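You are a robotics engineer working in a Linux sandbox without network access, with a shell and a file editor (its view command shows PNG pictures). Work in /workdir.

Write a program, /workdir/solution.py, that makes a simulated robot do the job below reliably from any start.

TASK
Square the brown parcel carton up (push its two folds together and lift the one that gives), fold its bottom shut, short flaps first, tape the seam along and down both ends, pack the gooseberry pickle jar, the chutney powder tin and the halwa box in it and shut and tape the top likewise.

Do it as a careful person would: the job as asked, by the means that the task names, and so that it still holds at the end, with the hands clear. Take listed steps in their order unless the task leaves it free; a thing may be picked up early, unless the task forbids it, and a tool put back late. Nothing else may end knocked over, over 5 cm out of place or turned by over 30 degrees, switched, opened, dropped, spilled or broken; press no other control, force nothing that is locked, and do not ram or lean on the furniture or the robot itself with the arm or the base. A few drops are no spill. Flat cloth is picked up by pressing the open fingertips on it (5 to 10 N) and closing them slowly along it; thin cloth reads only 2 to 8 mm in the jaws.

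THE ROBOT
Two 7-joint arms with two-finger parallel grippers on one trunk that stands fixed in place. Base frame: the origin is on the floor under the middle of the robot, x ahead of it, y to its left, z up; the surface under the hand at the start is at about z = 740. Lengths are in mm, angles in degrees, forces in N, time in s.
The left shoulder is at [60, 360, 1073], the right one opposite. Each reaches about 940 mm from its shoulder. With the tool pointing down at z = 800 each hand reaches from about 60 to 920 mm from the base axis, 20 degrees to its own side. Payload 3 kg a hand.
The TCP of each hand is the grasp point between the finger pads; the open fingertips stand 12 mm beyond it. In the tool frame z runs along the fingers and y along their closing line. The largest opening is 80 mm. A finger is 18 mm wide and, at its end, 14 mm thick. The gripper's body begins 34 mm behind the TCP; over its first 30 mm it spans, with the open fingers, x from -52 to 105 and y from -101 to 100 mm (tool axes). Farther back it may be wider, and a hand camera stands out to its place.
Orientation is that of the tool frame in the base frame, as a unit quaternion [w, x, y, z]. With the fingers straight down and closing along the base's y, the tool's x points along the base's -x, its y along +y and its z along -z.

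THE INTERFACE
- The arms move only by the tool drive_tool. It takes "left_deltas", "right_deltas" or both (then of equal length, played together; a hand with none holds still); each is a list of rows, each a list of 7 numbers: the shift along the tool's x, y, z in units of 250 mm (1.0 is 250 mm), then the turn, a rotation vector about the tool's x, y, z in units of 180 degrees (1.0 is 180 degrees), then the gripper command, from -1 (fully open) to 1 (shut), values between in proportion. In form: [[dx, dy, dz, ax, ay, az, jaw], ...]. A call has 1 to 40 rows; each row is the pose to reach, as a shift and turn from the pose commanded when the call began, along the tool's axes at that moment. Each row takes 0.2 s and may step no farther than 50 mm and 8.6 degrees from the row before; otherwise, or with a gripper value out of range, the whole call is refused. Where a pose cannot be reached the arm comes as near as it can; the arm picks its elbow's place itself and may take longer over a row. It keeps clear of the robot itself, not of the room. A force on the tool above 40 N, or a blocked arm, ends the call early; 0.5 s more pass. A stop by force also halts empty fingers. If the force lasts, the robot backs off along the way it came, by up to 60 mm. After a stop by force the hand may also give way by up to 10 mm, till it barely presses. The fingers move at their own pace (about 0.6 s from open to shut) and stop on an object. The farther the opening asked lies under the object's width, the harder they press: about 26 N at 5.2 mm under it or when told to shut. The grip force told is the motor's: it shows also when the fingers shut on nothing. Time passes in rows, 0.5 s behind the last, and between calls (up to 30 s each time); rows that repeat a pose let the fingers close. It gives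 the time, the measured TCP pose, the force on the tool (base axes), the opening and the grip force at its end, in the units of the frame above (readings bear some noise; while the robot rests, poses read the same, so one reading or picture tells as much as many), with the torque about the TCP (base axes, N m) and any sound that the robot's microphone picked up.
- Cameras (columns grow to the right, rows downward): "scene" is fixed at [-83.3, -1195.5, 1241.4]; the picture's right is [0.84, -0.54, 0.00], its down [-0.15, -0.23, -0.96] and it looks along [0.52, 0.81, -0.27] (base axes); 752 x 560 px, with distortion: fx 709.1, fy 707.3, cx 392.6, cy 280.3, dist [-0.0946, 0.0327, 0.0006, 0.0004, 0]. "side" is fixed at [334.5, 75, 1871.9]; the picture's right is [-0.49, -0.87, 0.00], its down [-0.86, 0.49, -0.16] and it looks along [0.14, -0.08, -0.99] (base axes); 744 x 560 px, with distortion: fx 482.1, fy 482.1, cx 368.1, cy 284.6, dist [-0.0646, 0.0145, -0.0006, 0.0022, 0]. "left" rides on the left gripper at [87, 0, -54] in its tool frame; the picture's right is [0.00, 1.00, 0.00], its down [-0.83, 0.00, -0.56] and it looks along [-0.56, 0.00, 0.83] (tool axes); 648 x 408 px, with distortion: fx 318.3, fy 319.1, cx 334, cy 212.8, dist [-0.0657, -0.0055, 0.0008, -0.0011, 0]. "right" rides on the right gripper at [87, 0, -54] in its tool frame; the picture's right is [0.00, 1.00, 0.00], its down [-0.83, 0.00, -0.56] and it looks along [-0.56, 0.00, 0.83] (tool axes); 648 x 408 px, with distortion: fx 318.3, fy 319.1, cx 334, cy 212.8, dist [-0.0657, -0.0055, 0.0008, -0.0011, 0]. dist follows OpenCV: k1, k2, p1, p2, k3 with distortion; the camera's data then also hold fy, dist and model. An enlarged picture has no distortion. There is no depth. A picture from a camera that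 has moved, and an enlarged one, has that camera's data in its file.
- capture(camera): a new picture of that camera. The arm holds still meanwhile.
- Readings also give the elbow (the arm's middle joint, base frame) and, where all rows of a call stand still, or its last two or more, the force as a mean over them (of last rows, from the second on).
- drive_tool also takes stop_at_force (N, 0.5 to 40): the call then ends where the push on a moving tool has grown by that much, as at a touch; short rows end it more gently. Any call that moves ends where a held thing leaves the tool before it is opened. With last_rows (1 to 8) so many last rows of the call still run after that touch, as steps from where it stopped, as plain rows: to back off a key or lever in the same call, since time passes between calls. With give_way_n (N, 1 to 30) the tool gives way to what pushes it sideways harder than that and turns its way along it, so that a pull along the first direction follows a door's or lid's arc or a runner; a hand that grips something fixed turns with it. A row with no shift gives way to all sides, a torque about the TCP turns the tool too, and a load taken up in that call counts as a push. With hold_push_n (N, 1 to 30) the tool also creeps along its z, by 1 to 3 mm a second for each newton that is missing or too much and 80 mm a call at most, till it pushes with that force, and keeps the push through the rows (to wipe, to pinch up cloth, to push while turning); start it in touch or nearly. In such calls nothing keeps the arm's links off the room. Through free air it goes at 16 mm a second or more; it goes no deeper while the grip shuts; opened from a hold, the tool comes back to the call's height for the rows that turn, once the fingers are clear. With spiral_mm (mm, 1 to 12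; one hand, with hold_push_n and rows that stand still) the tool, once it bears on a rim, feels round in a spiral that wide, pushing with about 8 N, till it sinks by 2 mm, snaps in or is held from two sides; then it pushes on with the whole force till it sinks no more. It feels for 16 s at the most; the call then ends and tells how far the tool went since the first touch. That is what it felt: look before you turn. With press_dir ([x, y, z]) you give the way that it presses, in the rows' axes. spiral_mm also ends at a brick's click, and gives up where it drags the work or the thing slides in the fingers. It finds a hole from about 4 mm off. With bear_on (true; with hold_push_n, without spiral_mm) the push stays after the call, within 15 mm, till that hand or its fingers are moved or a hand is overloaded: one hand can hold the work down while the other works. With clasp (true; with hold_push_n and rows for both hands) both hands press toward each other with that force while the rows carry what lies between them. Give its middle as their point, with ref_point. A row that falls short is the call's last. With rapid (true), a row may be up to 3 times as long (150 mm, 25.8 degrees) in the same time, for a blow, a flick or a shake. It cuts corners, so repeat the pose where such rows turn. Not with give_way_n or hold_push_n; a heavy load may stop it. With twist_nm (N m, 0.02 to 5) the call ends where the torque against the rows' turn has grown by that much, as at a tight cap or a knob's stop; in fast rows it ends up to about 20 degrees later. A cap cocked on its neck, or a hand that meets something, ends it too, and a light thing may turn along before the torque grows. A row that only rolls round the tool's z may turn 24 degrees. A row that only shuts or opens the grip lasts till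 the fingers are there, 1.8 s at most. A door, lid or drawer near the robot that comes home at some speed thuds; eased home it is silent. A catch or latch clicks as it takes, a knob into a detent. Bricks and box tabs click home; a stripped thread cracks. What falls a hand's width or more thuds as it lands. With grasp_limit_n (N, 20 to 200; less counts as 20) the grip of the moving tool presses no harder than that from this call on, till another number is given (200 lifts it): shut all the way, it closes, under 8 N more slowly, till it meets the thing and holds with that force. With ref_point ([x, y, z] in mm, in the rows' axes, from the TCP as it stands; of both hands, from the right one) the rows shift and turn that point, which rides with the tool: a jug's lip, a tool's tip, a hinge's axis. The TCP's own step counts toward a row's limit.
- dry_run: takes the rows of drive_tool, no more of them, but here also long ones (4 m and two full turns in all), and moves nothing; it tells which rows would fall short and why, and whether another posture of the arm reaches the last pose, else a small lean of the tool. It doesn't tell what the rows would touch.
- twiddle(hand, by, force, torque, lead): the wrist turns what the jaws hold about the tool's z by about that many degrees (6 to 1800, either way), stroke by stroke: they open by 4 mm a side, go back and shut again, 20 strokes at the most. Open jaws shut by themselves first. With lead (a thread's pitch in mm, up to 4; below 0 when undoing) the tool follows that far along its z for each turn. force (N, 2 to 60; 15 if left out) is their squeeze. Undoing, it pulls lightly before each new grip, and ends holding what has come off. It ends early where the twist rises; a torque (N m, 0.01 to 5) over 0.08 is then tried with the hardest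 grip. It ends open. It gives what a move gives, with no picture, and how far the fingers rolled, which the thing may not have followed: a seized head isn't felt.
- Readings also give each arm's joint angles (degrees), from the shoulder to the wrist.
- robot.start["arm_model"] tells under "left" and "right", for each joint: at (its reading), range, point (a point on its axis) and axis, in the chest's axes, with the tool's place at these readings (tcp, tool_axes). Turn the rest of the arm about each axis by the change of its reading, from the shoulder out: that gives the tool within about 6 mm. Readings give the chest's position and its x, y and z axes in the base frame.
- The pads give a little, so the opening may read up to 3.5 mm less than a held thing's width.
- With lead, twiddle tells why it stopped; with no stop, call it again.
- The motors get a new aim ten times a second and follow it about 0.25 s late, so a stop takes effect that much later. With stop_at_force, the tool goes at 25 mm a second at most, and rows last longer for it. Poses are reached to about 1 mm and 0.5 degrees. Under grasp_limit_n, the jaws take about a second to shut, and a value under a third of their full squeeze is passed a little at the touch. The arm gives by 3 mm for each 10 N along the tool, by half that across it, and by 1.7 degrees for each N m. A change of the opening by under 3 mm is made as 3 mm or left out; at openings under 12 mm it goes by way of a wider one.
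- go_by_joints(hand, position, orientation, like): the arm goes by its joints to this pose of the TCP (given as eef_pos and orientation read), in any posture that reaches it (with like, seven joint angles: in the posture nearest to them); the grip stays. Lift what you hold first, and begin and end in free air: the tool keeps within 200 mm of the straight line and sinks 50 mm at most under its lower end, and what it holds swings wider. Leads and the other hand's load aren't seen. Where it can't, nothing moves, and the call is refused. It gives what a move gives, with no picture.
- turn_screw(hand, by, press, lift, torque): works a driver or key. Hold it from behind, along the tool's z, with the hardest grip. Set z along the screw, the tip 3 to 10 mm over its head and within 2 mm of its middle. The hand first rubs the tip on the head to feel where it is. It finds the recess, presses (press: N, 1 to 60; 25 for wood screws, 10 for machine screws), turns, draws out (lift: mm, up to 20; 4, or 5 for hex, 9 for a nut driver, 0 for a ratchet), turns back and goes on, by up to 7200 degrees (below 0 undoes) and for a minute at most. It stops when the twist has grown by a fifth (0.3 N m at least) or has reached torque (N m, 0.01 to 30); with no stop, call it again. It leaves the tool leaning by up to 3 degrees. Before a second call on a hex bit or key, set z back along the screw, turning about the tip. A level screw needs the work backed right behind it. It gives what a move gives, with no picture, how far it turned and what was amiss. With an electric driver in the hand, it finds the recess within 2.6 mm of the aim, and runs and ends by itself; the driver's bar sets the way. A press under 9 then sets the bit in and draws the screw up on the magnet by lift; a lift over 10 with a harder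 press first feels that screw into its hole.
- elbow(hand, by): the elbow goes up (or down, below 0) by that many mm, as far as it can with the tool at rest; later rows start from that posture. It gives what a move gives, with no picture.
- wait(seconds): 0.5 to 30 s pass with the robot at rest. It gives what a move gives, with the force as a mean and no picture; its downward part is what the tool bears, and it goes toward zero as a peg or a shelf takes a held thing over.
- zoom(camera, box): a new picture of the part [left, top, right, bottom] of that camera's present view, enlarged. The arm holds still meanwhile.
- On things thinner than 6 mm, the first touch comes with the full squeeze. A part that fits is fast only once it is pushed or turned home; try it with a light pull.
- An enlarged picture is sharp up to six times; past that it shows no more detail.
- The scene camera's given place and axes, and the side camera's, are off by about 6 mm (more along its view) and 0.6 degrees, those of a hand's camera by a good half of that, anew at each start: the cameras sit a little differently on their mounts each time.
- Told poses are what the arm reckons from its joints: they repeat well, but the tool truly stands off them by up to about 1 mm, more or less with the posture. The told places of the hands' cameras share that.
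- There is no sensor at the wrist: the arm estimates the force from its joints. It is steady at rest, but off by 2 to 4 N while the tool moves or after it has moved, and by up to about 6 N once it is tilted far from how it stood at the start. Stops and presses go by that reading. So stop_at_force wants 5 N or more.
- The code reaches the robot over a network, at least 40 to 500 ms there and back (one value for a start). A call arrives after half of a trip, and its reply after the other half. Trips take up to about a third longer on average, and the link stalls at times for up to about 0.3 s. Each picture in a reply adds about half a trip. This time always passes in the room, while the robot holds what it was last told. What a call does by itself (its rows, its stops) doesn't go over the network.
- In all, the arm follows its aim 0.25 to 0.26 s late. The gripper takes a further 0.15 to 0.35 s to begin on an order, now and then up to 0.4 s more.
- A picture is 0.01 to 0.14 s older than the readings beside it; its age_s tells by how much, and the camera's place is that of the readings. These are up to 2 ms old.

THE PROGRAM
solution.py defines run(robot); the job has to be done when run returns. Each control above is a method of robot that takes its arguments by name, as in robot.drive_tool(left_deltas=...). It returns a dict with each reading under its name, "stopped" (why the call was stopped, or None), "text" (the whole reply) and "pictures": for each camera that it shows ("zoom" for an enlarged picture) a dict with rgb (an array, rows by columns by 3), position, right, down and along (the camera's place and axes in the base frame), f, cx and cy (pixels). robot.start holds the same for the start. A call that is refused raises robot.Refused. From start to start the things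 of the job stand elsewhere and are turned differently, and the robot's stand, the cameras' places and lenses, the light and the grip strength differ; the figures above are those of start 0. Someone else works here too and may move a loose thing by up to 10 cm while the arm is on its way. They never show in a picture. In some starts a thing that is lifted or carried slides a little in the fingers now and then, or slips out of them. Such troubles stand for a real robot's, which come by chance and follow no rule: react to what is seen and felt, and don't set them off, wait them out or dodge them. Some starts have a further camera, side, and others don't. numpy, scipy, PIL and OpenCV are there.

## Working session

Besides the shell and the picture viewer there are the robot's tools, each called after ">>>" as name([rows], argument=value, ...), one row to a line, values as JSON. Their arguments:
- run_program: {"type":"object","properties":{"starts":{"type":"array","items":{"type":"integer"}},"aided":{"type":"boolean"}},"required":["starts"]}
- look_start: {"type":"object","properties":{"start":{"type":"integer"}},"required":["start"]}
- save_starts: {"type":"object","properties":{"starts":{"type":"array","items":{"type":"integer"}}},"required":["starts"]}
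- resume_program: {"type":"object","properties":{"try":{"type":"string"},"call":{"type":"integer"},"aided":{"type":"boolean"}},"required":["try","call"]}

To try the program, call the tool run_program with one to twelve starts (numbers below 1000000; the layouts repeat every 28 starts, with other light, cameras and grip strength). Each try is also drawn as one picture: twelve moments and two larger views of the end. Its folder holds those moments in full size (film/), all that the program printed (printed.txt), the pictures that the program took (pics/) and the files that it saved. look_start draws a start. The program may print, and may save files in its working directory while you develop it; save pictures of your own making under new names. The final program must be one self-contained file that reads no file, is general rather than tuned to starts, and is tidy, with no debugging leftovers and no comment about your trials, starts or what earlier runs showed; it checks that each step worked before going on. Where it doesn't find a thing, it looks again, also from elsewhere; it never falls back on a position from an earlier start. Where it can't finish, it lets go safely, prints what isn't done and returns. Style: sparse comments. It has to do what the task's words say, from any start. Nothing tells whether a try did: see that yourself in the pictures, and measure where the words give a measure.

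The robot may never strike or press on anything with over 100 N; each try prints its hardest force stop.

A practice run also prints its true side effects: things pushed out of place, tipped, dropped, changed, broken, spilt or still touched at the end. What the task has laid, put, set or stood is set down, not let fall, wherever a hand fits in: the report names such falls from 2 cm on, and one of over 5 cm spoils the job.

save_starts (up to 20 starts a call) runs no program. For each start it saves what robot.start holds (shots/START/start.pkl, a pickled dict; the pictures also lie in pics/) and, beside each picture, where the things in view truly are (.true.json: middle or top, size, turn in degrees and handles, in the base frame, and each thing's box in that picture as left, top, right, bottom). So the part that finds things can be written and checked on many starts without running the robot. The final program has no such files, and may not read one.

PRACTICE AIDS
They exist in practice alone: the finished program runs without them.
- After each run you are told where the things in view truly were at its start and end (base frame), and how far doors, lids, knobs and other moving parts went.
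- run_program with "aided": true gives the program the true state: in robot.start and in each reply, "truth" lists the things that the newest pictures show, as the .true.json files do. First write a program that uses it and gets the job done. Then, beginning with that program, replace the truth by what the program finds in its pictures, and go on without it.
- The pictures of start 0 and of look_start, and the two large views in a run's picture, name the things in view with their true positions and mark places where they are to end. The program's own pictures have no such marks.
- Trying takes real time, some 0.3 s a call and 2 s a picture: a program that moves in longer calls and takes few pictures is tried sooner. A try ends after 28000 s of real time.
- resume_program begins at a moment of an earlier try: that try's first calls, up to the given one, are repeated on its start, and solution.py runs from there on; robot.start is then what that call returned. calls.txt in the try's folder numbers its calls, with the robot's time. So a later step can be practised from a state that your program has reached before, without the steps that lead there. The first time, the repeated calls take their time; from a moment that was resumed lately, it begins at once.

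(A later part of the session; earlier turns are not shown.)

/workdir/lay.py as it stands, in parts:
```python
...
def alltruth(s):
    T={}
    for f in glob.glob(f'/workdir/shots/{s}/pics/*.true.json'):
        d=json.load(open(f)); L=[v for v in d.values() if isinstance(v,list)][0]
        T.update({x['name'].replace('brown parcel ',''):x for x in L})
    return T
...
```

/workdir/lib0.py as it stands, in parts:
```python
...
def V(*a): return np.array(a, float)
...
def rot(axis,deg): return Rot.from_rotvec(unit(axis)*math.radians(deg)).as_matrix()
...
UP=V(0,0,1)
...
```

```bash
cd /workdir; ls; cat lib0.py; cat sq.py; cat gun.py
```

```text
exp1.py
exp2.py
gun.py
kin.py
kt.py
kt2.py
kt3.py
kt4.py
kt5.py
last.sh
lay.py
lib0.py
log.txt
mont.py
off.py
pics
runs
shots
solution.py
sq.py
start0
view
import numpy as np, cv2, math
from scipy.spatial.transform import Rotation as Rot, Slerp
np.set_printoptions(precision=1, suppress=True, linewidth=200)
def V(*a): return np.array(a, float)
def unit(v):
    v=np.asarray(v,float); return v/np.linalg.norm(v)
def q2R(q): return Rot.from_quat([q[1],q[2],q[3],q[0]]).as_matrix()
def R2q(R):
    q=Rot.from_matrix(R).as_quat(); return [float(q[3]),float(q[0]),float(q[1]),float(q[2])]
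def rot(axis,deg): return Rot.from_rotvec(unit(axis)*math.radians(deg)).as_matrix()
def frame(z,x):
    z=unit(z); x=np.asarray(x,float); x=unit(x-z*(x@z)); return np.column_stack([x,np.cross(z,x),z])
DOWN=frame([0,0,-1],[-1,0,0])
UP=V(0,0,1)
class Bot:
    def __init__(s,robot):
        s.r=robot; s.last=robot.start; s.jaw={}; s.cmd={}
        for h in('left','right'):
            s.cmd[h]=s.pose(h)
            w=s.last[h+'_grip_width']
            s.jaw[h]=1.0 if s.last[h+'_grasp_force']>3 else 1-w/40
    def pose(s,h): return np.array(s.last[h+'_eef_pos'],float),q2R(s.last[h+'_orientation'])
    def F(s,h): return np.array(s.last[h+'_ft_force'],float)
    def show(s,tag=''):
        L=s.last
        print(tag,'t',L['t'],'stopped',L['stopped'])
        for h in('left','right'):
            print('   ',h,L[h+'_eef_pos'],'F',L[h+'_ft_force'],'T',L[h+'_torque'],'w',L[h+'_grip_width'],L[h+'_grasp_force'],'q',L[h+'_joint angles'])
    def rows(s,paths,**kw):
        n=max(len(p) for p in paths.values())
        for i in range(0,n,40):
            args={}
            for h,p in paths.items():
                p=list(p)+[p[-1]]*(n-len(p)); p0,R0=s.cmd[h]
                args[h+'_deltas']=[[*map(float,R0.T@(a-p0)/250),*map(float,Rot.from_matrix(R0.T@R).as_rotvec()/math.pi),float(np.clip(j,-1,1))] for a,R,j in p[i:i+40]]
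            s.last=s.r.drive_tool(**args,**kw)
            for h,p in paths.items():
                e=p[min(i+39,len(p)-1)]; s.jaw[h]=e[2]
                m=s.pose(h)
                off=np.linalg.norm(m[0]-e[0])>8+.4*np.linalg.norm(s.F(h)) or math.degrees(Rot.from_matrix(m[1].T@e[1]).magnitude())>7
                if off and not s.last['stopped']: s.last['stopped']='short '+h; print('SHORT',s.last['text'][:400])
                s.cmd[h]=m if s.last['stopped'] else (e[0],e[1])
            if s.last['stopped']: break
        return s.last
    def seg(s,a,b,step=45,turn=8,n=None):
        ang=math.degrees(Rot.from_matrix(a[1].T@b[1]).magnitude())
        n=n or max(1,math.ceil(np.linalg.norm(b[0]-a[0])/step),math.ceil(ang/turn))
        rv=Rot.from_matrix(a[1].T@b[1]).as_rotvec()
        return [(a[0]+(b[0]-a[0])*t,a[1]@Rot.from_rotvec(rv*t).as_matrix(),b[2]) for t in np.arange(1,n+1)/n]
    def path(s,h,way,step=45,turn=8):
        a=(*s.cmd[h],s.jaw[h]); out=[]
        for w in way:
            b=(np.asarray(w[0],float) if w[0] is not None else a[0], w[1] if len(w)>1 and w[1] is not None else a[1], 1-w[2]/40 if len(w)>2 and w[2] is not None else a[2])
            out+=s.seg(a,b,step,turn); a=b
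        return out
    def go(s,left=None,right=None,step=45,turn=8,**kw):
        return s.rows({h:s.path(h,w,step,turn) for h,w in(('left',left),('right',right)) if w},**kw)
def look_pose(cam,target,xhint):
    al=unit(np.asarray(target,float)-cam); r=np.cross(np.asarray(xhint,float),al); r=unit(r); d=np.cross(al,r)
    C=np.column_stack([r,d,al]); T=np.column_stack([V(0,1,0),unit([-.83,0,-.56]),unit([-.56,0,.83])])
    R=C@T.T
    return np.asarray(cam,float)-R@V(87,0,-54),R
def proj(pic,P):
    P=np.asarray(P,float)-pic['position']; z=P@pic['along']; x=P@pic['right']/z; y=P@pic['down']/z
    d=pic.get('dist')
    if d is not None:
        r2=x*x+y*y; k=1+d[0]*r2+d[1]*r2*r2
        x,y=x*k+2*d[2]*x*y+d[3]*(r2+2*x*x),y*k+d[2]*(r2+2*y*y)+2*d[3]*x*y
    return np.stack([pic['cx']+pic['f']*x,pic['cy']+pic.get('fy',pic['f'])*y],-1)
def campic(b,cam):
    if cam not in b.r.start['pictures']: b.r.start['pictures'][cam]=b.r.capture(camera=cam)['pictures'][cam]
    pic=dict(b.r.start['pictures'][cam])
    if cam in('left','right'):
        p,R=b.pose(cam); pic.update(position=p+R@V(87,0,-54),right=R@V(0,1,0),down=R@unit([-.83,0,-.56]),along=R@unit([-.56,0,.83]))
    return pic
def zoom_at(b,cam,P,half):
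    pic=campic(b,cam); u,v=proj(pic,P); H,W=pic['rgb'].shape[:2]
    hy=half*pic['f']/((np.asarray(P)-pic['position'])@pic['along']); hx=hy*W/H
    hx,hy=min(hx,W/2),min(hy,H/2)
    u=np.clip(u,hx,W-hx); v=np.clip(v,hy,H-hy)
    b.last=b.r.zoom(camera=cam,box=[int(u-hx),int(v-hy),int(u+hx),int(v+hy)]) if 0 else b.last
    return b.r.zoom(camera=cam,box=[int(u-hx),int(v-hy),int(u+hx),int(v+hy)])
def truth(r):
    t=r['truth']
    return {x['name'].replace('brown parcel ',''):x for x in t}
def ctruth(b,cams=('side',),tag=''):
    T={}
    for c in cams:
        r=b.r.capture(camera=c); T.update(truth(r))
    s=tag+' '
    if 'carton' in T: x=T['carton']; s+=f"front {x['centre']} yaw {x['yaw']} tilt {x['tilt']} "
    if 'carton inside' in T: x=T['carton inside']; s+=f"in {x['top']} {x['yaw']} "
    s+=' '.join(f"{''.join(w[:2] for w in n.split()[1:3])}={x['now']:.1f}" for n,x in sorted(T.items()) if 'now' in x)
    print(s); return T
def brief(b,tag=''):
    L=b.last
    print(tag,'t',L['t'],(L['stopped'] or '')[:70],'|',' | '.join(f"{h[0]} {np.array(L[h+'_eef_pos'])} F{np.array(L[h+'_ft_force'])} w{L[h+'_grip_width']}" for h in('left','right')))
import builtins,os
_log=open('log.txt','w')
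def print(*a): builtins.print(*a,file=_log,flush=True)
def wall(b,tag=''):
    T=truth(b.r.capture(camera='side')); w=[x['now'] if 'back' not in n else 180-x['now'] for n,x in T.items() if 'wall' in n]
    x=T.get('carton',{})
    print(tag,'FL',b.F('left'),'FR',b.F('right'),'L',b.pose('left')[0],'R',b.pose('right')[0],'th',w[:1],x.get('centre'),x.get('tilt'),(b.last['stopped'] or '')[:50])
    return w[0] if w else 0
def sind(a): return math.sin(math.radians(a))
def cosd(a): return math.cos(math.radians(a))

def gunT(b,cam='side',tag=''):
    T=truth(b.r.capture(camera=cam))
    for n,x in T.items():
        if 'tape' in n: print(tag,n,{k:v for k,v in x.items() if k not in('name','box')})
    return T

def joints(b,h,p,R,like=None):
    kw={} if like is None else {'like':[float(v) for v in like]}
    b.last=b.r.go_by_joints(hand=h,position=[float(v) for v in p],orientation=R2q(R),**kw); b.cmd[h]=b.pose(h)
    print('joints',h,b.last[h+'_joint angles'],b.last['stopped'],np.linalg.norm(b.cmd[h][0]-p))
def state(b,tag='',cams=('side',)):
    T={}
    for c in cams: T.update(truth(b.r.capture(camera=c)))
    x=T.get('carton',{})
    print(tag,'FL',b.F('left'),'FR',b.F('right'),x.get('centre'),x.get('yaw'),x.get('tilt'),' '.join(f"{''.join(w[0] for w in n.split()[1:3])}={x['now']:.0f}" for n,x in sorted(T.items()) if 'now' in x),(b.last['stopped'] or '')[:60])
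    return T
def cfit(T,th=None):
    w=[x['now'] if 'back' not in n else 180-x['now'] for n,x in T.items() if 'wall' in n]
    th=w[0] if w else (th or 90); d=140*V(cosd(th),0,sind(th)); n=V(-sind(th),0,cosd(th)); A,B=V(-100,0,0),V(100,0,0)
    M={'left wall':A+d,'right wall':B,'back wall':B+d}; P,Q=[],[]
    for e,g in(('bottom',-1),('top',1)):
        M.update({f'front {e} flap':V(0,51*g,-1.3),f'back {e} flap':d+V(0,51*g,1.9),f'left {e} flap':A+d/2+1.7*n+V(0,47*g,0),f'right {e} flap':B+d/2-1.7*n+V(0,47*g,0)})
    for k,v in M.items():
        if 'carton '+k in T:
            x=T['carton '+k]; P.append(v); Q.append(x['pivot'])
            if 'wall' in k: P.append(v+V(0,-100,0)); Q.append(V(*x['pivot'])+100*V(*x['axis']))
    if 'carton' in T: P.append(V(0,0,-1.3)); Q.append(T['carton']['centre'])
    P,Q=np.array(P,float),np.array(Q,float)
    R=Rot.align_vectors(Q-Q.mean(0),P-P.mean(0))[0].as_matrix()
    return Q.mean(0)-R@P.mean(0),R,th
def alltr(b,cams=('side',)):
    T={}
    for c in cams: T.update(truth(b.r.capture(camera=c)))
    return T
def open_up(b,c,ex,shift=60,top=88,hold=0):
    def L(s,z,tl):
        R=frame(ex*sind(tl)-UP*cosd(tl),ex); return c+ex*s+UP*(z+18*sind(tl))-R@V(9,0,12),R
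    def Rr(s,z,tr=0):
        R=frame(-ex*sind(tr)-UP*cosd(tr),-ex); return c+ex*s+UP*z-R@V(9,0,12),R
    b.go(left=[(*L(-110,120,8),50),L(-110,15,8)],right=[(*Rr(250,120),50),Rr(250,15)])
    b.go(left=[L(-110,0,8),L(-101,0,8)],right=[Rr(250,9.),Rr(241,9.)],step=5)
    b.go(left=[L(-94,0,8)],right=[Rr(234,10.5)],step=2); wall(b)
    def at(th,sh):
        k=float(np.interp(th,[2,8,20,90],[6,6,4,4])); tl=float(np.clip(th-30,8,50))
        g=math.degrees(18*(sind(tl)-sind(8))/200)
        return L(-100+k+sh,np.interp(th,[12,30],[0,1.5]),tl),Rr(100+140*cosd(th-g)-k+sh,5.+140*sind(th-g)-2*(1-cosd(th)),0)
    last=2
    for th in(15,40,60,75,top,70,55,42):
        ths=np.linspace(last,th,int(abs(th-last)/2.5)+2)[1:]
        sh=(lambda t:float(np.interp(t,[30,70],[0,shift]))) if th>last else (lambda t:shift); last=th
        b.rows({'left':[(*at(t,sh(t))[0],-.25) for t in ths],'right':[(*at(t,sh(t))[1],-.25) for t in ths]}); wall(b,th)
        if b.last['stopped']: break
        if th==75 and hold:
            for i in range(2): b.last=b.r.wait(seconds=hold); wall(b,'hold')
    b.go(right=[(b.cmd['right'][0]+ex*25,)],left=[(b.cmd['left'][0]-ex*20,)],step=8)
    b.go(right=[(b.cmd['right'][0]+UP*150,)],left=[(b.cmd['left'][0]+UP*250,)])
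    return wall(b)
def cframe(b):
    o,R,th=cfit(alltr(b)); ex=unit(R[:,0]*V(1,1,0)); o[2]=740
    return o,ex,np.cross(UP,ex)
def Vee(c,ex,th,dz,t,ds=0,w=40):
    ez=np.cross(UP,ex); R=frame(-ex*sind(t)-UP*cosd(t),-ez)
    return c+ex*(100+140*cosd(th)-35+ds)+UP*(7+140*sind(th)+dz)-R@V(0,w/2,12),R,1-w/40
def round2(b,c,ex,th0,shift=75,top=130,wait=0):
    def L(s,z,tl):
        R=frame(ex*sind(tl)-UP*cosd(tl),ex); return c+ex*s+UP*(z+18*sind(tl))-R@V(9,0,12),R
    b.go(left=[(*L(-115,120,15),50),L(-115,5,15),L(-104,1.5,15)],right=[(*Vee(c,ex,th0,80,20,12)[:2],40),Vee(c,ex,th0,4,20,12)[:2]])
    ths=np.linspace(th0,84,20); sh=np.interp(ths,[50,84],[0,shift])
    b.rows({'left':[(*L(-101+s,1.5,float(np.clip(t-28,15,50))),-.25) for t,s in zip(ths,sh)],
            'right':[Vee(c+ex*s,ex,t,np.interp(t,[th0,78,84],[4,3,2]),20) for t,s in zip(ths,sh)]}); wall(b,'84')
    c=c+ex*shift
    b.rows({'right':[Vee(c,ex,86,-1,20),Vee(c,ex,88,-4,20)]}); wall(b,'press')
    b.go(left=[(b.cmd['left'][0]-ex*30+UP*10,),(b.cmd['left'][0]-ex*60+UP*220,),(b.cmd['left'][0]-ex*260+UP*260,)]); wall(b,'left off')
    return bend(b,c,ex,88,top,20)
def bend(b,c,ex,th0,top,t0=0):
    P=lambda t:Vee(c,ex,t,np.interp(t,[90,120],[-4,-2]),np.interp(t,[90,110],[t0,0]))
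    last=th0
    for th in(110,top,105):
        b.rows({'right':[P(t) for t in np.linspace(last,th,int(abs(th-last)/3)+2)[1:]]}); wall(b,th); last=th; 
        if th==top: t0=0
    b.rows({'right':[Vee(c,ex,t,np.interp(t,[60,105],[3,-3]),0) for t in np.arange(102,59,-3)]}); wall(b,60)
    b.go(right=[(b.cmd['right'][0]+UP*60,)])
    return wall(b,'rest')
def toolM(al,cam=1):
    x=V(-cosd(al),0,-sind(al))*cam; z=V(sind(al),0,-cosd(al)); return np.column_stack([x,np.cross(z,x),z])
def gunpose(roller,t,psi,M):
    gx=-UP*cosd(psi)-t*sind(psi); gz=np.cross(UP,t); G=np.column_stack([gx,np.cross(gz,gx),gz])
    return roller-G@V(188.5,-33,0),G@M
def gstate(b,tag,cam='right'):
    T=truth(b.r.capture(camera=cam)); p,R=b.pose('right'); s=''
    for n,x in T.items():
        if 'tape gun' in n:
            s+=f" c{R.T@(V(*x['centre'])-p)} h{R.T@(V(*x['handles'][0])-p)}"
        elif 'tape' in n: s+=f" {n} { {k:v for k,v in x.items() if k not in('name','box')} }"
    L=b.last; snd=[l for l in L['text'].split('\n') if 'sound' in l or 'heard' in l]
    print(tag,p,'F',b.F('right'),'T',L['right_torque'],'w',L['right_grip_width'],L['right_grasp_force'],s,snd,(L['stopped'] or '')[:60])
```

```bash
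cd /workdir; cat kin.py kt.py kt3.py; cat last.sh off.py lay.py mont.py
```

```text
class Arm:
    def __init__(s,start,h):
        m=start['arm_model'][h]; C=np.array(start['chest axes'],float).T; o=np.array(start['chest position'],float)
        s.q0=np.array(m['at'],float); s.lo,s.hi=np.array(m['range'],float).T
        s.pt=np.array(m['point'],float)@C.T+o; s.ax=np.array([unit(C@a) for a in np.array(m['axis'],float)])
        s.tcp=C@np.array(m['tcp'],float)+o; s.R=Rot.from_matrix(C@np.array(m['tool_axes'],float).T).as_matrix()
        s.K=np.array([[[0,-a[2],a[1]],[a[2],0,-a[0]],[-a[1],a[0],0]] for a in s.ax]); s.K2=s.K@s.K
    def fk(s,q):
        a=np.radians(q-s.q0); E=np.eye(3)+np.sin(a)[:,None,None]*s.K+(1-np.cos(a))[:,None,None]*s.K2
        R=np.eye(3); t=np.zeros(3); P=np.empty((7,3)); A=np.empty((7,3))
        for i in range(7):
            P[i]=R@s.pt[i]+t; A[i]=R@s.ax[i]; R=R@E[i]; t=P[i]-R@s.pt[i]
        return R@s.tcp+t,R@s.R,P,A
    def step(s,q,p,R,null=None):
        p0,R0,P,A=s.fk(q)
        J=np.vstack([np.cross(A,p0-P).T/300,A.T]); e=np.r_[(p-p0)/300,cv2.Rodrigues(R@R0.T)[0][:,0]]
        Ji=J.T@np.linalg.inv(J@J.T+1e-4*np.eye(6)); d=Ji@e
        if null is not None: n=np.radians(null); d+=n-Ji@(J@n)
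        d*=min(1,.35/max(1e-9,abs(d).max()))
        return q+np.degrees(d),np.linalg.norm(e)
    def ik(s,q,p,R,n=40,centre=0):
        q=np.array(q,float)
        for _ in range(n):
            u=(2*q-s.lo-s.hi)/(s.hi-s.lo)
            q,e=s.step(q,p,R,-centre*np.sign(u)*abs(u)**5 if centre else None); q=np.clip(q,s.lo,s.hi)
            if e<1e-3 and not centre: break
        return q,e
    def margin(s,q): return float(np.minimum(q-s.lo,s.hi-q).min())
exec(open('/workdir/lib0.py').read()); exec(open('/workdir/kin.py').read())
import pickle,sys
print=builtins.print
st=pickle.load(open('/workdir/shots/21/start.pkl','rb'))
A={h:Arm(st,h) for h in('left','right')}
Q0={h:np.array(st[h+'_joint angles']) for h in A}
def best(h,p,R,n=30,seed=0):
    rng=np.random.default_rng(seed); a=A[h]; out=[]
    for i in range(n):
        q,e=a.ik(Q0[h] if i==0 else np.clip(Q0[h]+rng.normal(0,50,7),a.lo,a.hi),p,R,60,centre=8)
        q,e=a.ik(q,p,R,20)
        if e<2e-3: out.append((a.margin(q),q))
    out.sort(key=lambda t:-t[0]); return out
exec(open('/workdir/kt.py').read())
def track(h,q,path,cen=4):
    a=A[h]; m=99; Q=[]
    for p,R in path:
        if cen: q,e=a.ik(q,p,R,3,centre=cen)
        q,e=a.ik(q,p,R,15); m=min(m,a.margin(q) if e<3e-3 else -e*100); Q.append(q)
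    return m,Q
def evalpath(h,P,n=6,natural=False):
    k=len(P)//2; res=[]
    cands=best(h,*P[k],n=n)
    for m,q in cands:
        m1,Q1=track(h,q,P[k:]); m2,Q2=track(h,q,P[:k][::-1]); res.append((min(m1,m2),Q2[-1],Q1[-1]))
    res.sort(key=lambda r:-r[0]); return res
def fmt(res): return f"{res[0][0]:4.0f} {res[0][1].round().astype(int)} {res[0][2].round().astype(int)}" if res else 'none'
if __name__=='__main__':
  for h,sg in(('left',1),('right',-1)):
    for cam in(1,-1):
      for c in((420,-50),(420,-220),(700,-50),(700,-250)):
        p=45; R0=frame(V(0,-sg*cosd(p),-sind(p)),UP*cam)
        P=[(V(c[0],c[1]+sg*112,850),rot(V(0,1,0),r)@R0) for r in np.linspace(-45,45,13)]
        print(h,cam,c,fmt(evalpath(h,P,10)))
#!/bin/bash
d=$(ls -d /workdir/runs/* | sort | tail -1); echo $d
cat $d/log.txt 2>/dev/null | cut -c1-${1:-230}
import json,cv2,numpy as np
exec(open('/workdir/lib0.py').read())
def load(f):
    d=json.load(open(f.replace('.png','.json')))
    for k in('position','right','down','along','dist'):
        if k in d: d[k]=np.array(d[k],float)
    d['rgb']=cv2.imread(f)[...,::-1].copy(); return d
def ray(pic,u,v):
    x=(u-pic['cx'])/pic['f']; y=(v-pic['cy'])/pic.get('fy',pic['f'])
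    if pic.get('dist') is not None:
        x,y=cv2.undistortPoints(np.array([[[x,y]]],float),np.eye(3),pic['dist'])[0,0]
    return unit(pic['along']+x*pic['right']+y*pic['down'])
def onz(pic,u,v,z):
    d=ray(pic,u,v); return pic['position']+d*(z-pic['position'][2])/d[2]
def tri(obs):
    A=np.zeros((3,3)); b=np.zeros(3)
    for pic,u,v in obs:
        d=ray(pic,u,v); M=np.eye(3)-np.outer(d,d); A+=M; b+=M@pic['position']
    return np.linalg.solve(A,b)
exec(open('/workdir/off.py').read())
import pickle,glob
def alltruth(s):
    T={}
    for f in glob.glob(f'/workdir/shots/{s}/pics/*.true.json'):
        d=json.load(open(f)); L=[v for v in d.values() if isinstance(v,list)][0]
        T.update({x['name'].replace('brown parcel ',''):x for x in L})
    return T
def ortho(pic,z,x0=150,x1=1150,y0=-850,y1=600,res=3):
    X,Y=np.meshgrid(np.arange(x1,x0,-res),np.arange(y1,y0,-res),indexing='ij')
    uv=proj(pic,np.stack([X,Y,np.full(X.shape,z)],-1)).astype(np.float32)
    return cv2.remap(pic['rgb'],uv[...,0],uv[...,1],cv2.INTER_LINEAR)
if __name__=='__main__':
    ims=[]
    for s in range(28):
        st=pickle.load(open(f'shots/{s}/start.pkl','rb')); T=alltruth(s)
        pic=min((st['pictures'][c] for c in('scene','side')),key=lambda p:p['along'][2])
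        im=ortho(pic,742,res=3.7)[...,::-1].copy()
        def px(p): return (int((600-p[1])/3.7),int((1150-p[0])/3.7))
        def box(c,yaw,a0,a1,b0,b1,col):
            R=rot(UP,yaw); cv2.polylines(im,[np.array([px(V(*c)+R@V(a,b,0)) for a,b in[(a0,b0),(a1,b0),(a1,b1),(a0,b1)]])],True,col,1)
        yaw=T['carton inside']['yaw']; c=V(*T['carton inside']['top'])+rot(UP,yaw)@V(0,45,0)
        box(c,yaw,-100,240,-120,120,(0,0,255))
        for n in('blue tape gun','food board','carton leaflet'):
            if n in T: x=T[n]; box(x['centre'],x['yaw'],-x['size'][0]/2,x['size'][0]/2,-x['size'][1]/2,x['size'][1]/2,(0,255,0))
        cv2.circle(im,px((500,0)),3,(255,255,255),-1)
        cv2.putText(im,str(s),(5,20),0,.7,(255,255,255),2); ims.append(im)
    while len(ims)%5: ims.append(ims[0]*0)
    cv2.imwrite('view/a.png',np.vstack([np.hstack(ims[i:i+5]) for i in range(0,len(ims),5)]))
import sys,cv2,numpy as np
# usage: mont.py out cols width files...
out,cols,w=sys.argv[1],int(sys.argv[2]),int(sys.argv[3])
ims=[]
for f in sys.argv[4:]:
    i=cv2.imread(f); i=cv2.resize(i,(w,int(i.shape[0]*w/i.shape[1])),interpolation=cv2.INTER_AREA)
    t='/'.join(f.split('/')[-1:]); cv2.putText(i,t,(3,14),0,.45,(0,0,0),3); cv2.putText(i,t,(3,14),0,.45,(255,255,255),1)
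    ims.append(i)
rows=[]
for k in range(0,len(ims),cols):
    r=ims[k:k+cols]; H=max(i.shape[0] for i in r)
    r=[np.pad(i,((0,H-i.shape[0]),(0,0),(0,0))) for i in r]
    while len(r)<cols: r.append(np.zeros_like(r[0]))
    rows.append(np.hstack(r))
cv2.imwrite('view/'+out+'.png',np.vstack(rows))
```

```bash
cd /workdir; ls runs runs/013_start21 runs/013_start21/* | head -80; cat runs/013_start21/calls.txt | cut -c1-150 | tail -40; cat runs/013_start21/log.txt | cut -c1-220
```

```text
runs/013_start21/calls.txt
runs/013_start21/film.png
runs/013_start21/log.txt
runs/013_start21/printed.txt
runs/013_start21/solution.py

runs:
003_start0
004_start0
005_start21
006_start21
007_start21
008_start21
009_start21
010_start21
011_start21
012_start21
013_start21
014_start21
015_start21
016_start21
017_start21
018_start21
019_start21
020_start21

runs/013_start21:
calls.txt
film
film.png
log.txt
pics
printed.txt
solution.py

runs/013_start21/film:
00_0s.png
01_5s.png
02_12s.png
03_32s.png
04_48s.png
05_54s.png
06_59s.png
07_68s.png
08_75s.png
09_81s.png
10_86s.png
11_86s.png

runs/013_start21/pics:
000_left.json
000_left.png
000_right.json
000_right.png
000_scene.json
000_scene.png
000_side.json
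000_side.png
001_side.json
001_side.png
006_side.json
006_side.png
008_side.json
008_side.png
011_side.json
011_side.png
013_side.json
013_side.png
015_side.json
015_side.png
018_side.json
018_side.png
021_side.json
021_side.png
023_side.json
023_side.png
025_side.json
025_side.png
028_side.json
028_side.png
8 11.6 s drive_tool
9 11.7 s capture
10 14.1 s drive_tool
11 14.2 s capture
12 16.3 s drive_tool
13 16.4 s capture
14 32.0 s wait
15 32.1 s capture
16 47.8 s wait
17 47.8 s capture
18 49.7 s drive_tool
19 49.8 s capture
20 52.0 s drive_tool
21 52.1 s capture
22 54.2 s drive_tool
23 54.2 s capture
24 56.1 s drive_tool
25 56.2 s capture
26 57.6 s drive_tool
27 59.4 s drive_tool
28 59.5 s capture
29 59.6 s capture
30 63.1 s drive_tool
31 67.7 s drive_tool
32 67.8 s capture
33 68.8 s drive_tool
34 68.9 s capture
35 72.5 s drive_tool
36 72.6 s capture
37 74.9 s drive_tool
38 75.0 s capture
39 77.8 s drive_tool
40 77.9 s capture
41 81.0 s drive_tool
42 81.0 s capture
43 84.7 s drive_tool
44 84.8 s capture
45 85.8 s drive_tool
46 85.9 s capture
47 86.0 s zoom
 FL [ 1.2 13.9  1. ] FR [  0.4 -13.5  -1.2] L [490.5 100.1 753.2] R [ 489.8 -258.7  762.3] th [2.4] [489.0, -10.0, 742.0] 0 
15 FL [-0.1 12.4  1. ] FR [  0.8 -10.5  -1.4] L [490.5 100.3 753.2] R [ 490.4 -253.8  792.7] th [15.2] [490.0, -10.0, 742.0] 0 
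40 FL [ 0.4 10.7 -2.9] FR [ 0.6 -8.1  1.7] L [489.9  85.5 753.5] R [ 490.9 -240.7  846.9] th [41.0] [489.0, -26.0, 742.0] 0 
60 FL [ 0.9  6.8 -0.8] FR [ 1.1 -3.4  2. ] L [490.5  57.2 755.9] R [ 490.8 -235.   876.6] th [62.5] [490.0, -57.0, 746.0] 2 
75 FL [0.9 4.6 0.5] FR [-2.  -3.2  3.5] L [490.4  41.7 755.8] R [ 491.1 -218.8  890.3] th [78.1] [490.0, -73.0, 747.0] 3 
hold FL [0.6 5.5 0.6] FR [-1.1 -2.8  3.6] L [490.4  41.3 755.8] R [ 490.9 -218.9  890.4] th [78.1] [490.0, -74.0, 747.0] 3 
hold FL [0.4 5.2 0.6] FR [-1.3 -2.8  3.6] L [490.3  41.2 755.8] R [ 490.9 -218.9  890.4] th [78.2] [490.0, -74.0, 747.0] 3 
88 FL [-1.1 10.7  1.1] FR [-1.9 -7.7  4.5] L [490.4  43.7 756.8] R [ 490.8 -190.7  895.4] th [90.7] [490.0, -74.0, 749.0] 4 
70 FL [ 1.1  3.  -1.3] FR [-2.4 -1.6  5. ] L [489.8  41.1 757. ] R [ 490.6 -229.5  887.2] th [73.5] [490.0, -74.0, 747.0] 3 
55 FL [-1.4  6.7 -0.9] FR [-0.6 -2.1  5.2] L [490.3  40.7 755.8] R [ 491.2 -259.4  871.7] th [58.2] [490.0, -73.0, 745.0] 2 
42 FL [0.6 8.2 0.7] FR [ 1.3 -7.2  5.9] L [490.1  39.9 754.7] R [ 491.3 -282.   852.3] th [44.6] [490.0, -72.0, 743.0] 1 
 FL [ 1.4  1.1 -2.2] FR [-0.7  2.4 -2. ] L [ 490.2   57.9 1005.4] R [ 490.1 -304.6  999.3] th [39.400000000000006] [490.0, -72.0, 742.0] 0 
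84 FL [0.9 3.4 0.9] FR [ 0.5 -0.7 -0.8] L [490.4 -30.2 756.1] R [ 490.6 -250.1  892.5] th [83.5] [490.0, -148.0, 743.0] 1 
press FL [ 0.1  6.8 -3.3] FR [-2.7 -6.9  9.5] L [490.4 -28.6 756.4] R [ 491.  -243.2  891.1] th [86.8] [490.0, -148.0, 742.0] 0 
left off FL [-0.1  2.3  0.9] FR [-0.9 -0.1  8.8] L [ 490.6  228.5 1016.6] R [ 490.9 -240.4  891. ] th [87.8] [490.0, -147.0, 742.0] 0 
110 FL [-0.1  2.3  1. ] FR [1.6 0.9 4.1] L [ 490.7  228.7 1016.5] R [ 491.  -183.2  890.4] th [110.2] [490.0, -147.0, 742.0] 0 
140 FL [0.1 2.  0.4] FR [-2.9 -8.6 24.1] L [ 490.3  228.6 1016.8] R [ 492.2 -125.6  857.4] th [135.0] [491.0, -141.0, 742.0] 0 
105 FL [0.1 2.1 0. ] FR [0.6 4.2 5.8] L [ 490.6  228.7 1016.6] R [ 489.8 -195.   893.1] th [106.7] [489.0, -151.0, 742.0] 0 
60 FL [ 0.3  1.6 -0.6] FR [-0.5  1.5 -0.2] L [ 490.7  228.6 1016.6] R [ 489.9 -302.3  883.5] th [62.2] [489.0, -151.0, 742.0] 0 
rest FL [0.2 1.3 1.5] FR [-0.6  1.3 -2.1] L [ 490.8  228.7 1016.5] R [ 490.3 -301.5  943.5] th [62.3] [489.0, -151.0, 742.0] 0 
```

View /workdir/start0/pics/000_scene.png

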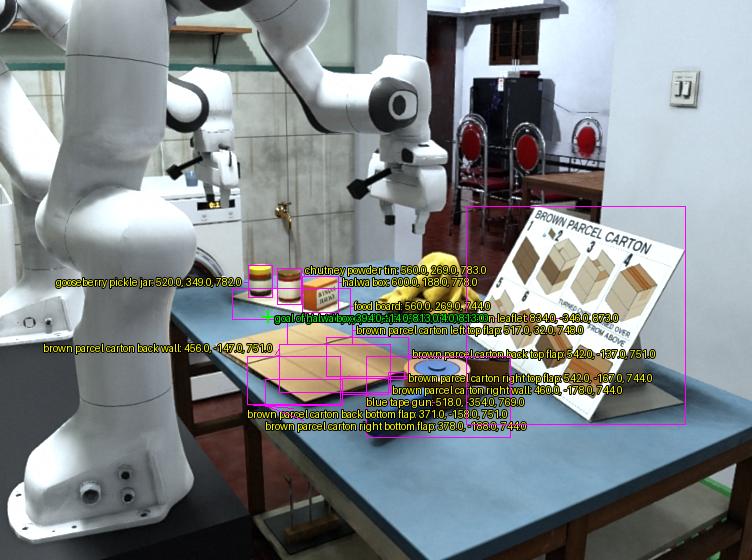

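```bash
cd /workdir; cat kt4.py; echo ------; cat kt5.py; python3 -c "
exec(open('lay.py').read().split('if __name__')[0])
print=builtins.print
for s in range(28):
    T=alltruth(s); yaw=T['carton inside']['yaw']; c=V(*T['carton inside']['top'])+rot(UP,yaw)@V(0,45,0)
    print(s,c[:2],yaw,'gun',T.get('blue tape gun',{}).get('centre'),T.get('blue tape gun',{}).get('yaw'),'board',T.get('food board',{}).get('centre'),T.get('food board',{}).get('yaw'),'leaf',T.get('carton leaflet',{}).get('centre'))
"
```

```text
exec(open('/workdir/kt3.py').read().split("if __name__")[0]); exec(open('/workdir/kt2.py').read().split("def track")[0].split('\n',1)[1])
def tpath(c,t,H,M):
    W=[(-116,-50,3),(-116,0,3),(-103,12,3),(-50,12,3),(0,12,10),(50,12,30),(103,12,46),(116,0,48),(116,-40,48),(116,-70,40)]
    out=[]
    for a,b in zip(W,W[1:]):
        for k in(0,.5):
            s,z,ps=np.array(a)*(1-k)+np.array(b)*k; out.append(gunpose(V(*c,H)+t*s+UP*z,t,ps,M))
    return out
yaws=list(range(0,360,15))
for cam,al in((1,17.2),(-1,30)):
  M=toolM(al,cam); print('cam',cam,'       ',' '.join(f'{y:3d}' for y in yaws))
  for c in((420,-80),(420,-170),(420,-280),(490,-80),(490,-250),(560,-80),(560,-250),(630,-170),(700,-80),(700,-280)):
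    r=[evalpath('right',tpath(c,V(cosd(y),sind(y),0),845,M),4) for y in yaws]
    print(f'{str(c):14s}',' '.join(f'{x[0][0]:3.0f}' if x and x[0][0]>0 else '  .' for x in r),flush=True)
------
exec(open('/workdir/kt3.py').read().split("if __name__")[0])
def ap(a,p): 
    h=V(cosd(a),sind(a),0); return frame(h*cosd(p)-UP*sind(p),h*sind(p)+UP*cosd(p))
yaws=list(range(225,331,15)); print('              ',' '.join(f'{y:7d}' for y in yaws))
for c in((440,-10),(480,-140),(528,-242),(590,-10),(590,-200),(697,-32),(690,-160)):
    out=[]
    for y in yaws:
        ex=V(cosd(y),sind(y),0); c3=V(*c,753)
        PL=[(c3+ex*s,ap(y,p)) for s,p in zip(np.linspace(-110,35,7),np.linspace(82,40,7))]
        PR=[(c3+ex*s+UP*z,ap(y-180,90)) for s,z in zip(np.linspace(250,180,5),np.linspace(8,140,5))]
        r=[evalpath('left',PL,6),evalpath('right',PR,4)]
        out.append('/'.join(f'{x[0][0]:3.0f}' if x and x[0][0]>0 else '  .' for x in r))
    print(f'{str(c):14s}',' '.join(out),flush=True)
0 [438.7  -8.5] -83.0 gun [518.0, -354.0, 769.0] 17.0 board [560.0, 269.0, 744.0] -154.0 leaf [834.0, -346.0, 873.0]
1 [ 391.9 -189.4] -93.0 gun [460.0, -538.0, 769.0] 10.0 board [597.0, 96.0, 744.0] -1.0 leaf [758.0, -527.0, 873.0]
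2 [ 589.4 -202.4] -67.0 gun [597.0, -544.0, 769.0] 13.0 board [671.0, 117.0, 744.0] -39.0 leaf None
3 [ 571.2 -184.4] -31.0 gun [568.0, -503.0, 769.0] 22.0 board [508.0, 151.0, 744.0] -62.0 leaf None
4 [632.  -99.8] -73.0 gun [594.0, -433.0, 769.0] 13.0 board [540.0, 222.0, 744.0] -36.0 leaf None
5 [623.9 -68.4] -93.0 gun [581.0, -390.0, 769.0] 9.0 board [592.0, 234.0, 744.0] -165.0 leaf None
6 [ 477.8 -137.7] -96.0 gun None None board [503.0, 121.0, 744.0] 139.0 leaf None
7 [638.  -56.2] -89.0 gun [619.0, -463.0, 769.0] -13.0 board [650.0, 187.0, 744.0] 73.0 leaf None
8 [590. -10.] -90.0 gun [620.0, -380.0, 769.0] 10.0 board [629.0, 261.0, 744.0] -79.0 leaf None
9 [548.3 -78.2] -80.0 gun None None board [583.0, 177.0, 744.0] 81.0 leaf None
10 [584.7 -77.5] -38.0 gun [617.0, -482.0, 769.0] 24.0 board [679.0, 172.0, 744.0] -98.0 leaf None
11 [547.2 -85.4] -79.0 gun None None board [677.0, 226.0, 744.0] -140.0 leaf None
12 [ 528.2 -242.8] -122.0 gun [513.0, -588.0, 769.0] 9.0 board [563.0, 47.0, 744.0] 38.0 leaf None
13 [ 657.1 -116.6] -63.0 gun [655.0, -458.0, 769.0] 7.0 board [598.0, 165.0, 744.0] -59.0 leaf None
14 [ 540. -210.] -90.0 gun [570.0, -580.0, 769.0] 10.0 board [513.0, 90.0, 744.0] -85.0 leaf None
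15 [590. -60.] -90.0 gun None None board [523.0, 241.0, 744.0] 3.0 leaf None
16 [ 525.3 -205.2] -80.0 gun [567.0, -530.0, 769.0] 35.0 board [621.0, 155.0, 744.0] -119.0 leaf None
17 [ 558.  -127.4] -88.0 gun None None board [633.0, 107.0, 744.0] 75.0 leaf None
18 [ 540. -110.] -90.0 gun None None board [626.0, 192.0, 744.0] -125.0 leaf None
19 [697.2 -31.6] -101.0 gun [720.0, -380.0, 769.0] 10.0 board [793.0, 288.0, 744.0] 13.0 leaf None
20 [ 648.4 -151.2] -61.0 gun [666.0, -485.0, 769.0] 27.0 board [658.0, 204.0, 744.0] 76.0 leaf None
21 [490. -10.] -90.0 gun None None board [529.0, 295.0, 744.0] 59.0 leaf None
22 [ 503.8 -124.9] -77.0 gun [550.0, -429.0, 769.0] 11.0 board [556.0, 157.0, 744.0] -168.0 leaf None
23 [ 540. -160.] -90.0 gun [570.0, -530.0, 769.0] 10.0 board [502.0, 144.0, 744.0] -157.0 leaf None
24 [ 687.8 -136.1] -103.0 gun None None board [599.0, 177.0, 744.0] 158.0 leaf None
25 [ 637.9 -185.6] -87.0 gun [641.0, -523.0, 769.0] 6.0 board [740.0, 141.0, 744.0] 106.0 leaf None
26 [ 690. -160.] -90.0 gun None None board [721.0, 41.0, 744.0] -80.0 leaf None
27 [491.    2.6] -88.0 gun [554.0, -439.0, 769.0] 9.0 board [607.0, 246.0, 744.0] 104.0 leaf [855.0, -381.0, 873.0]
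```

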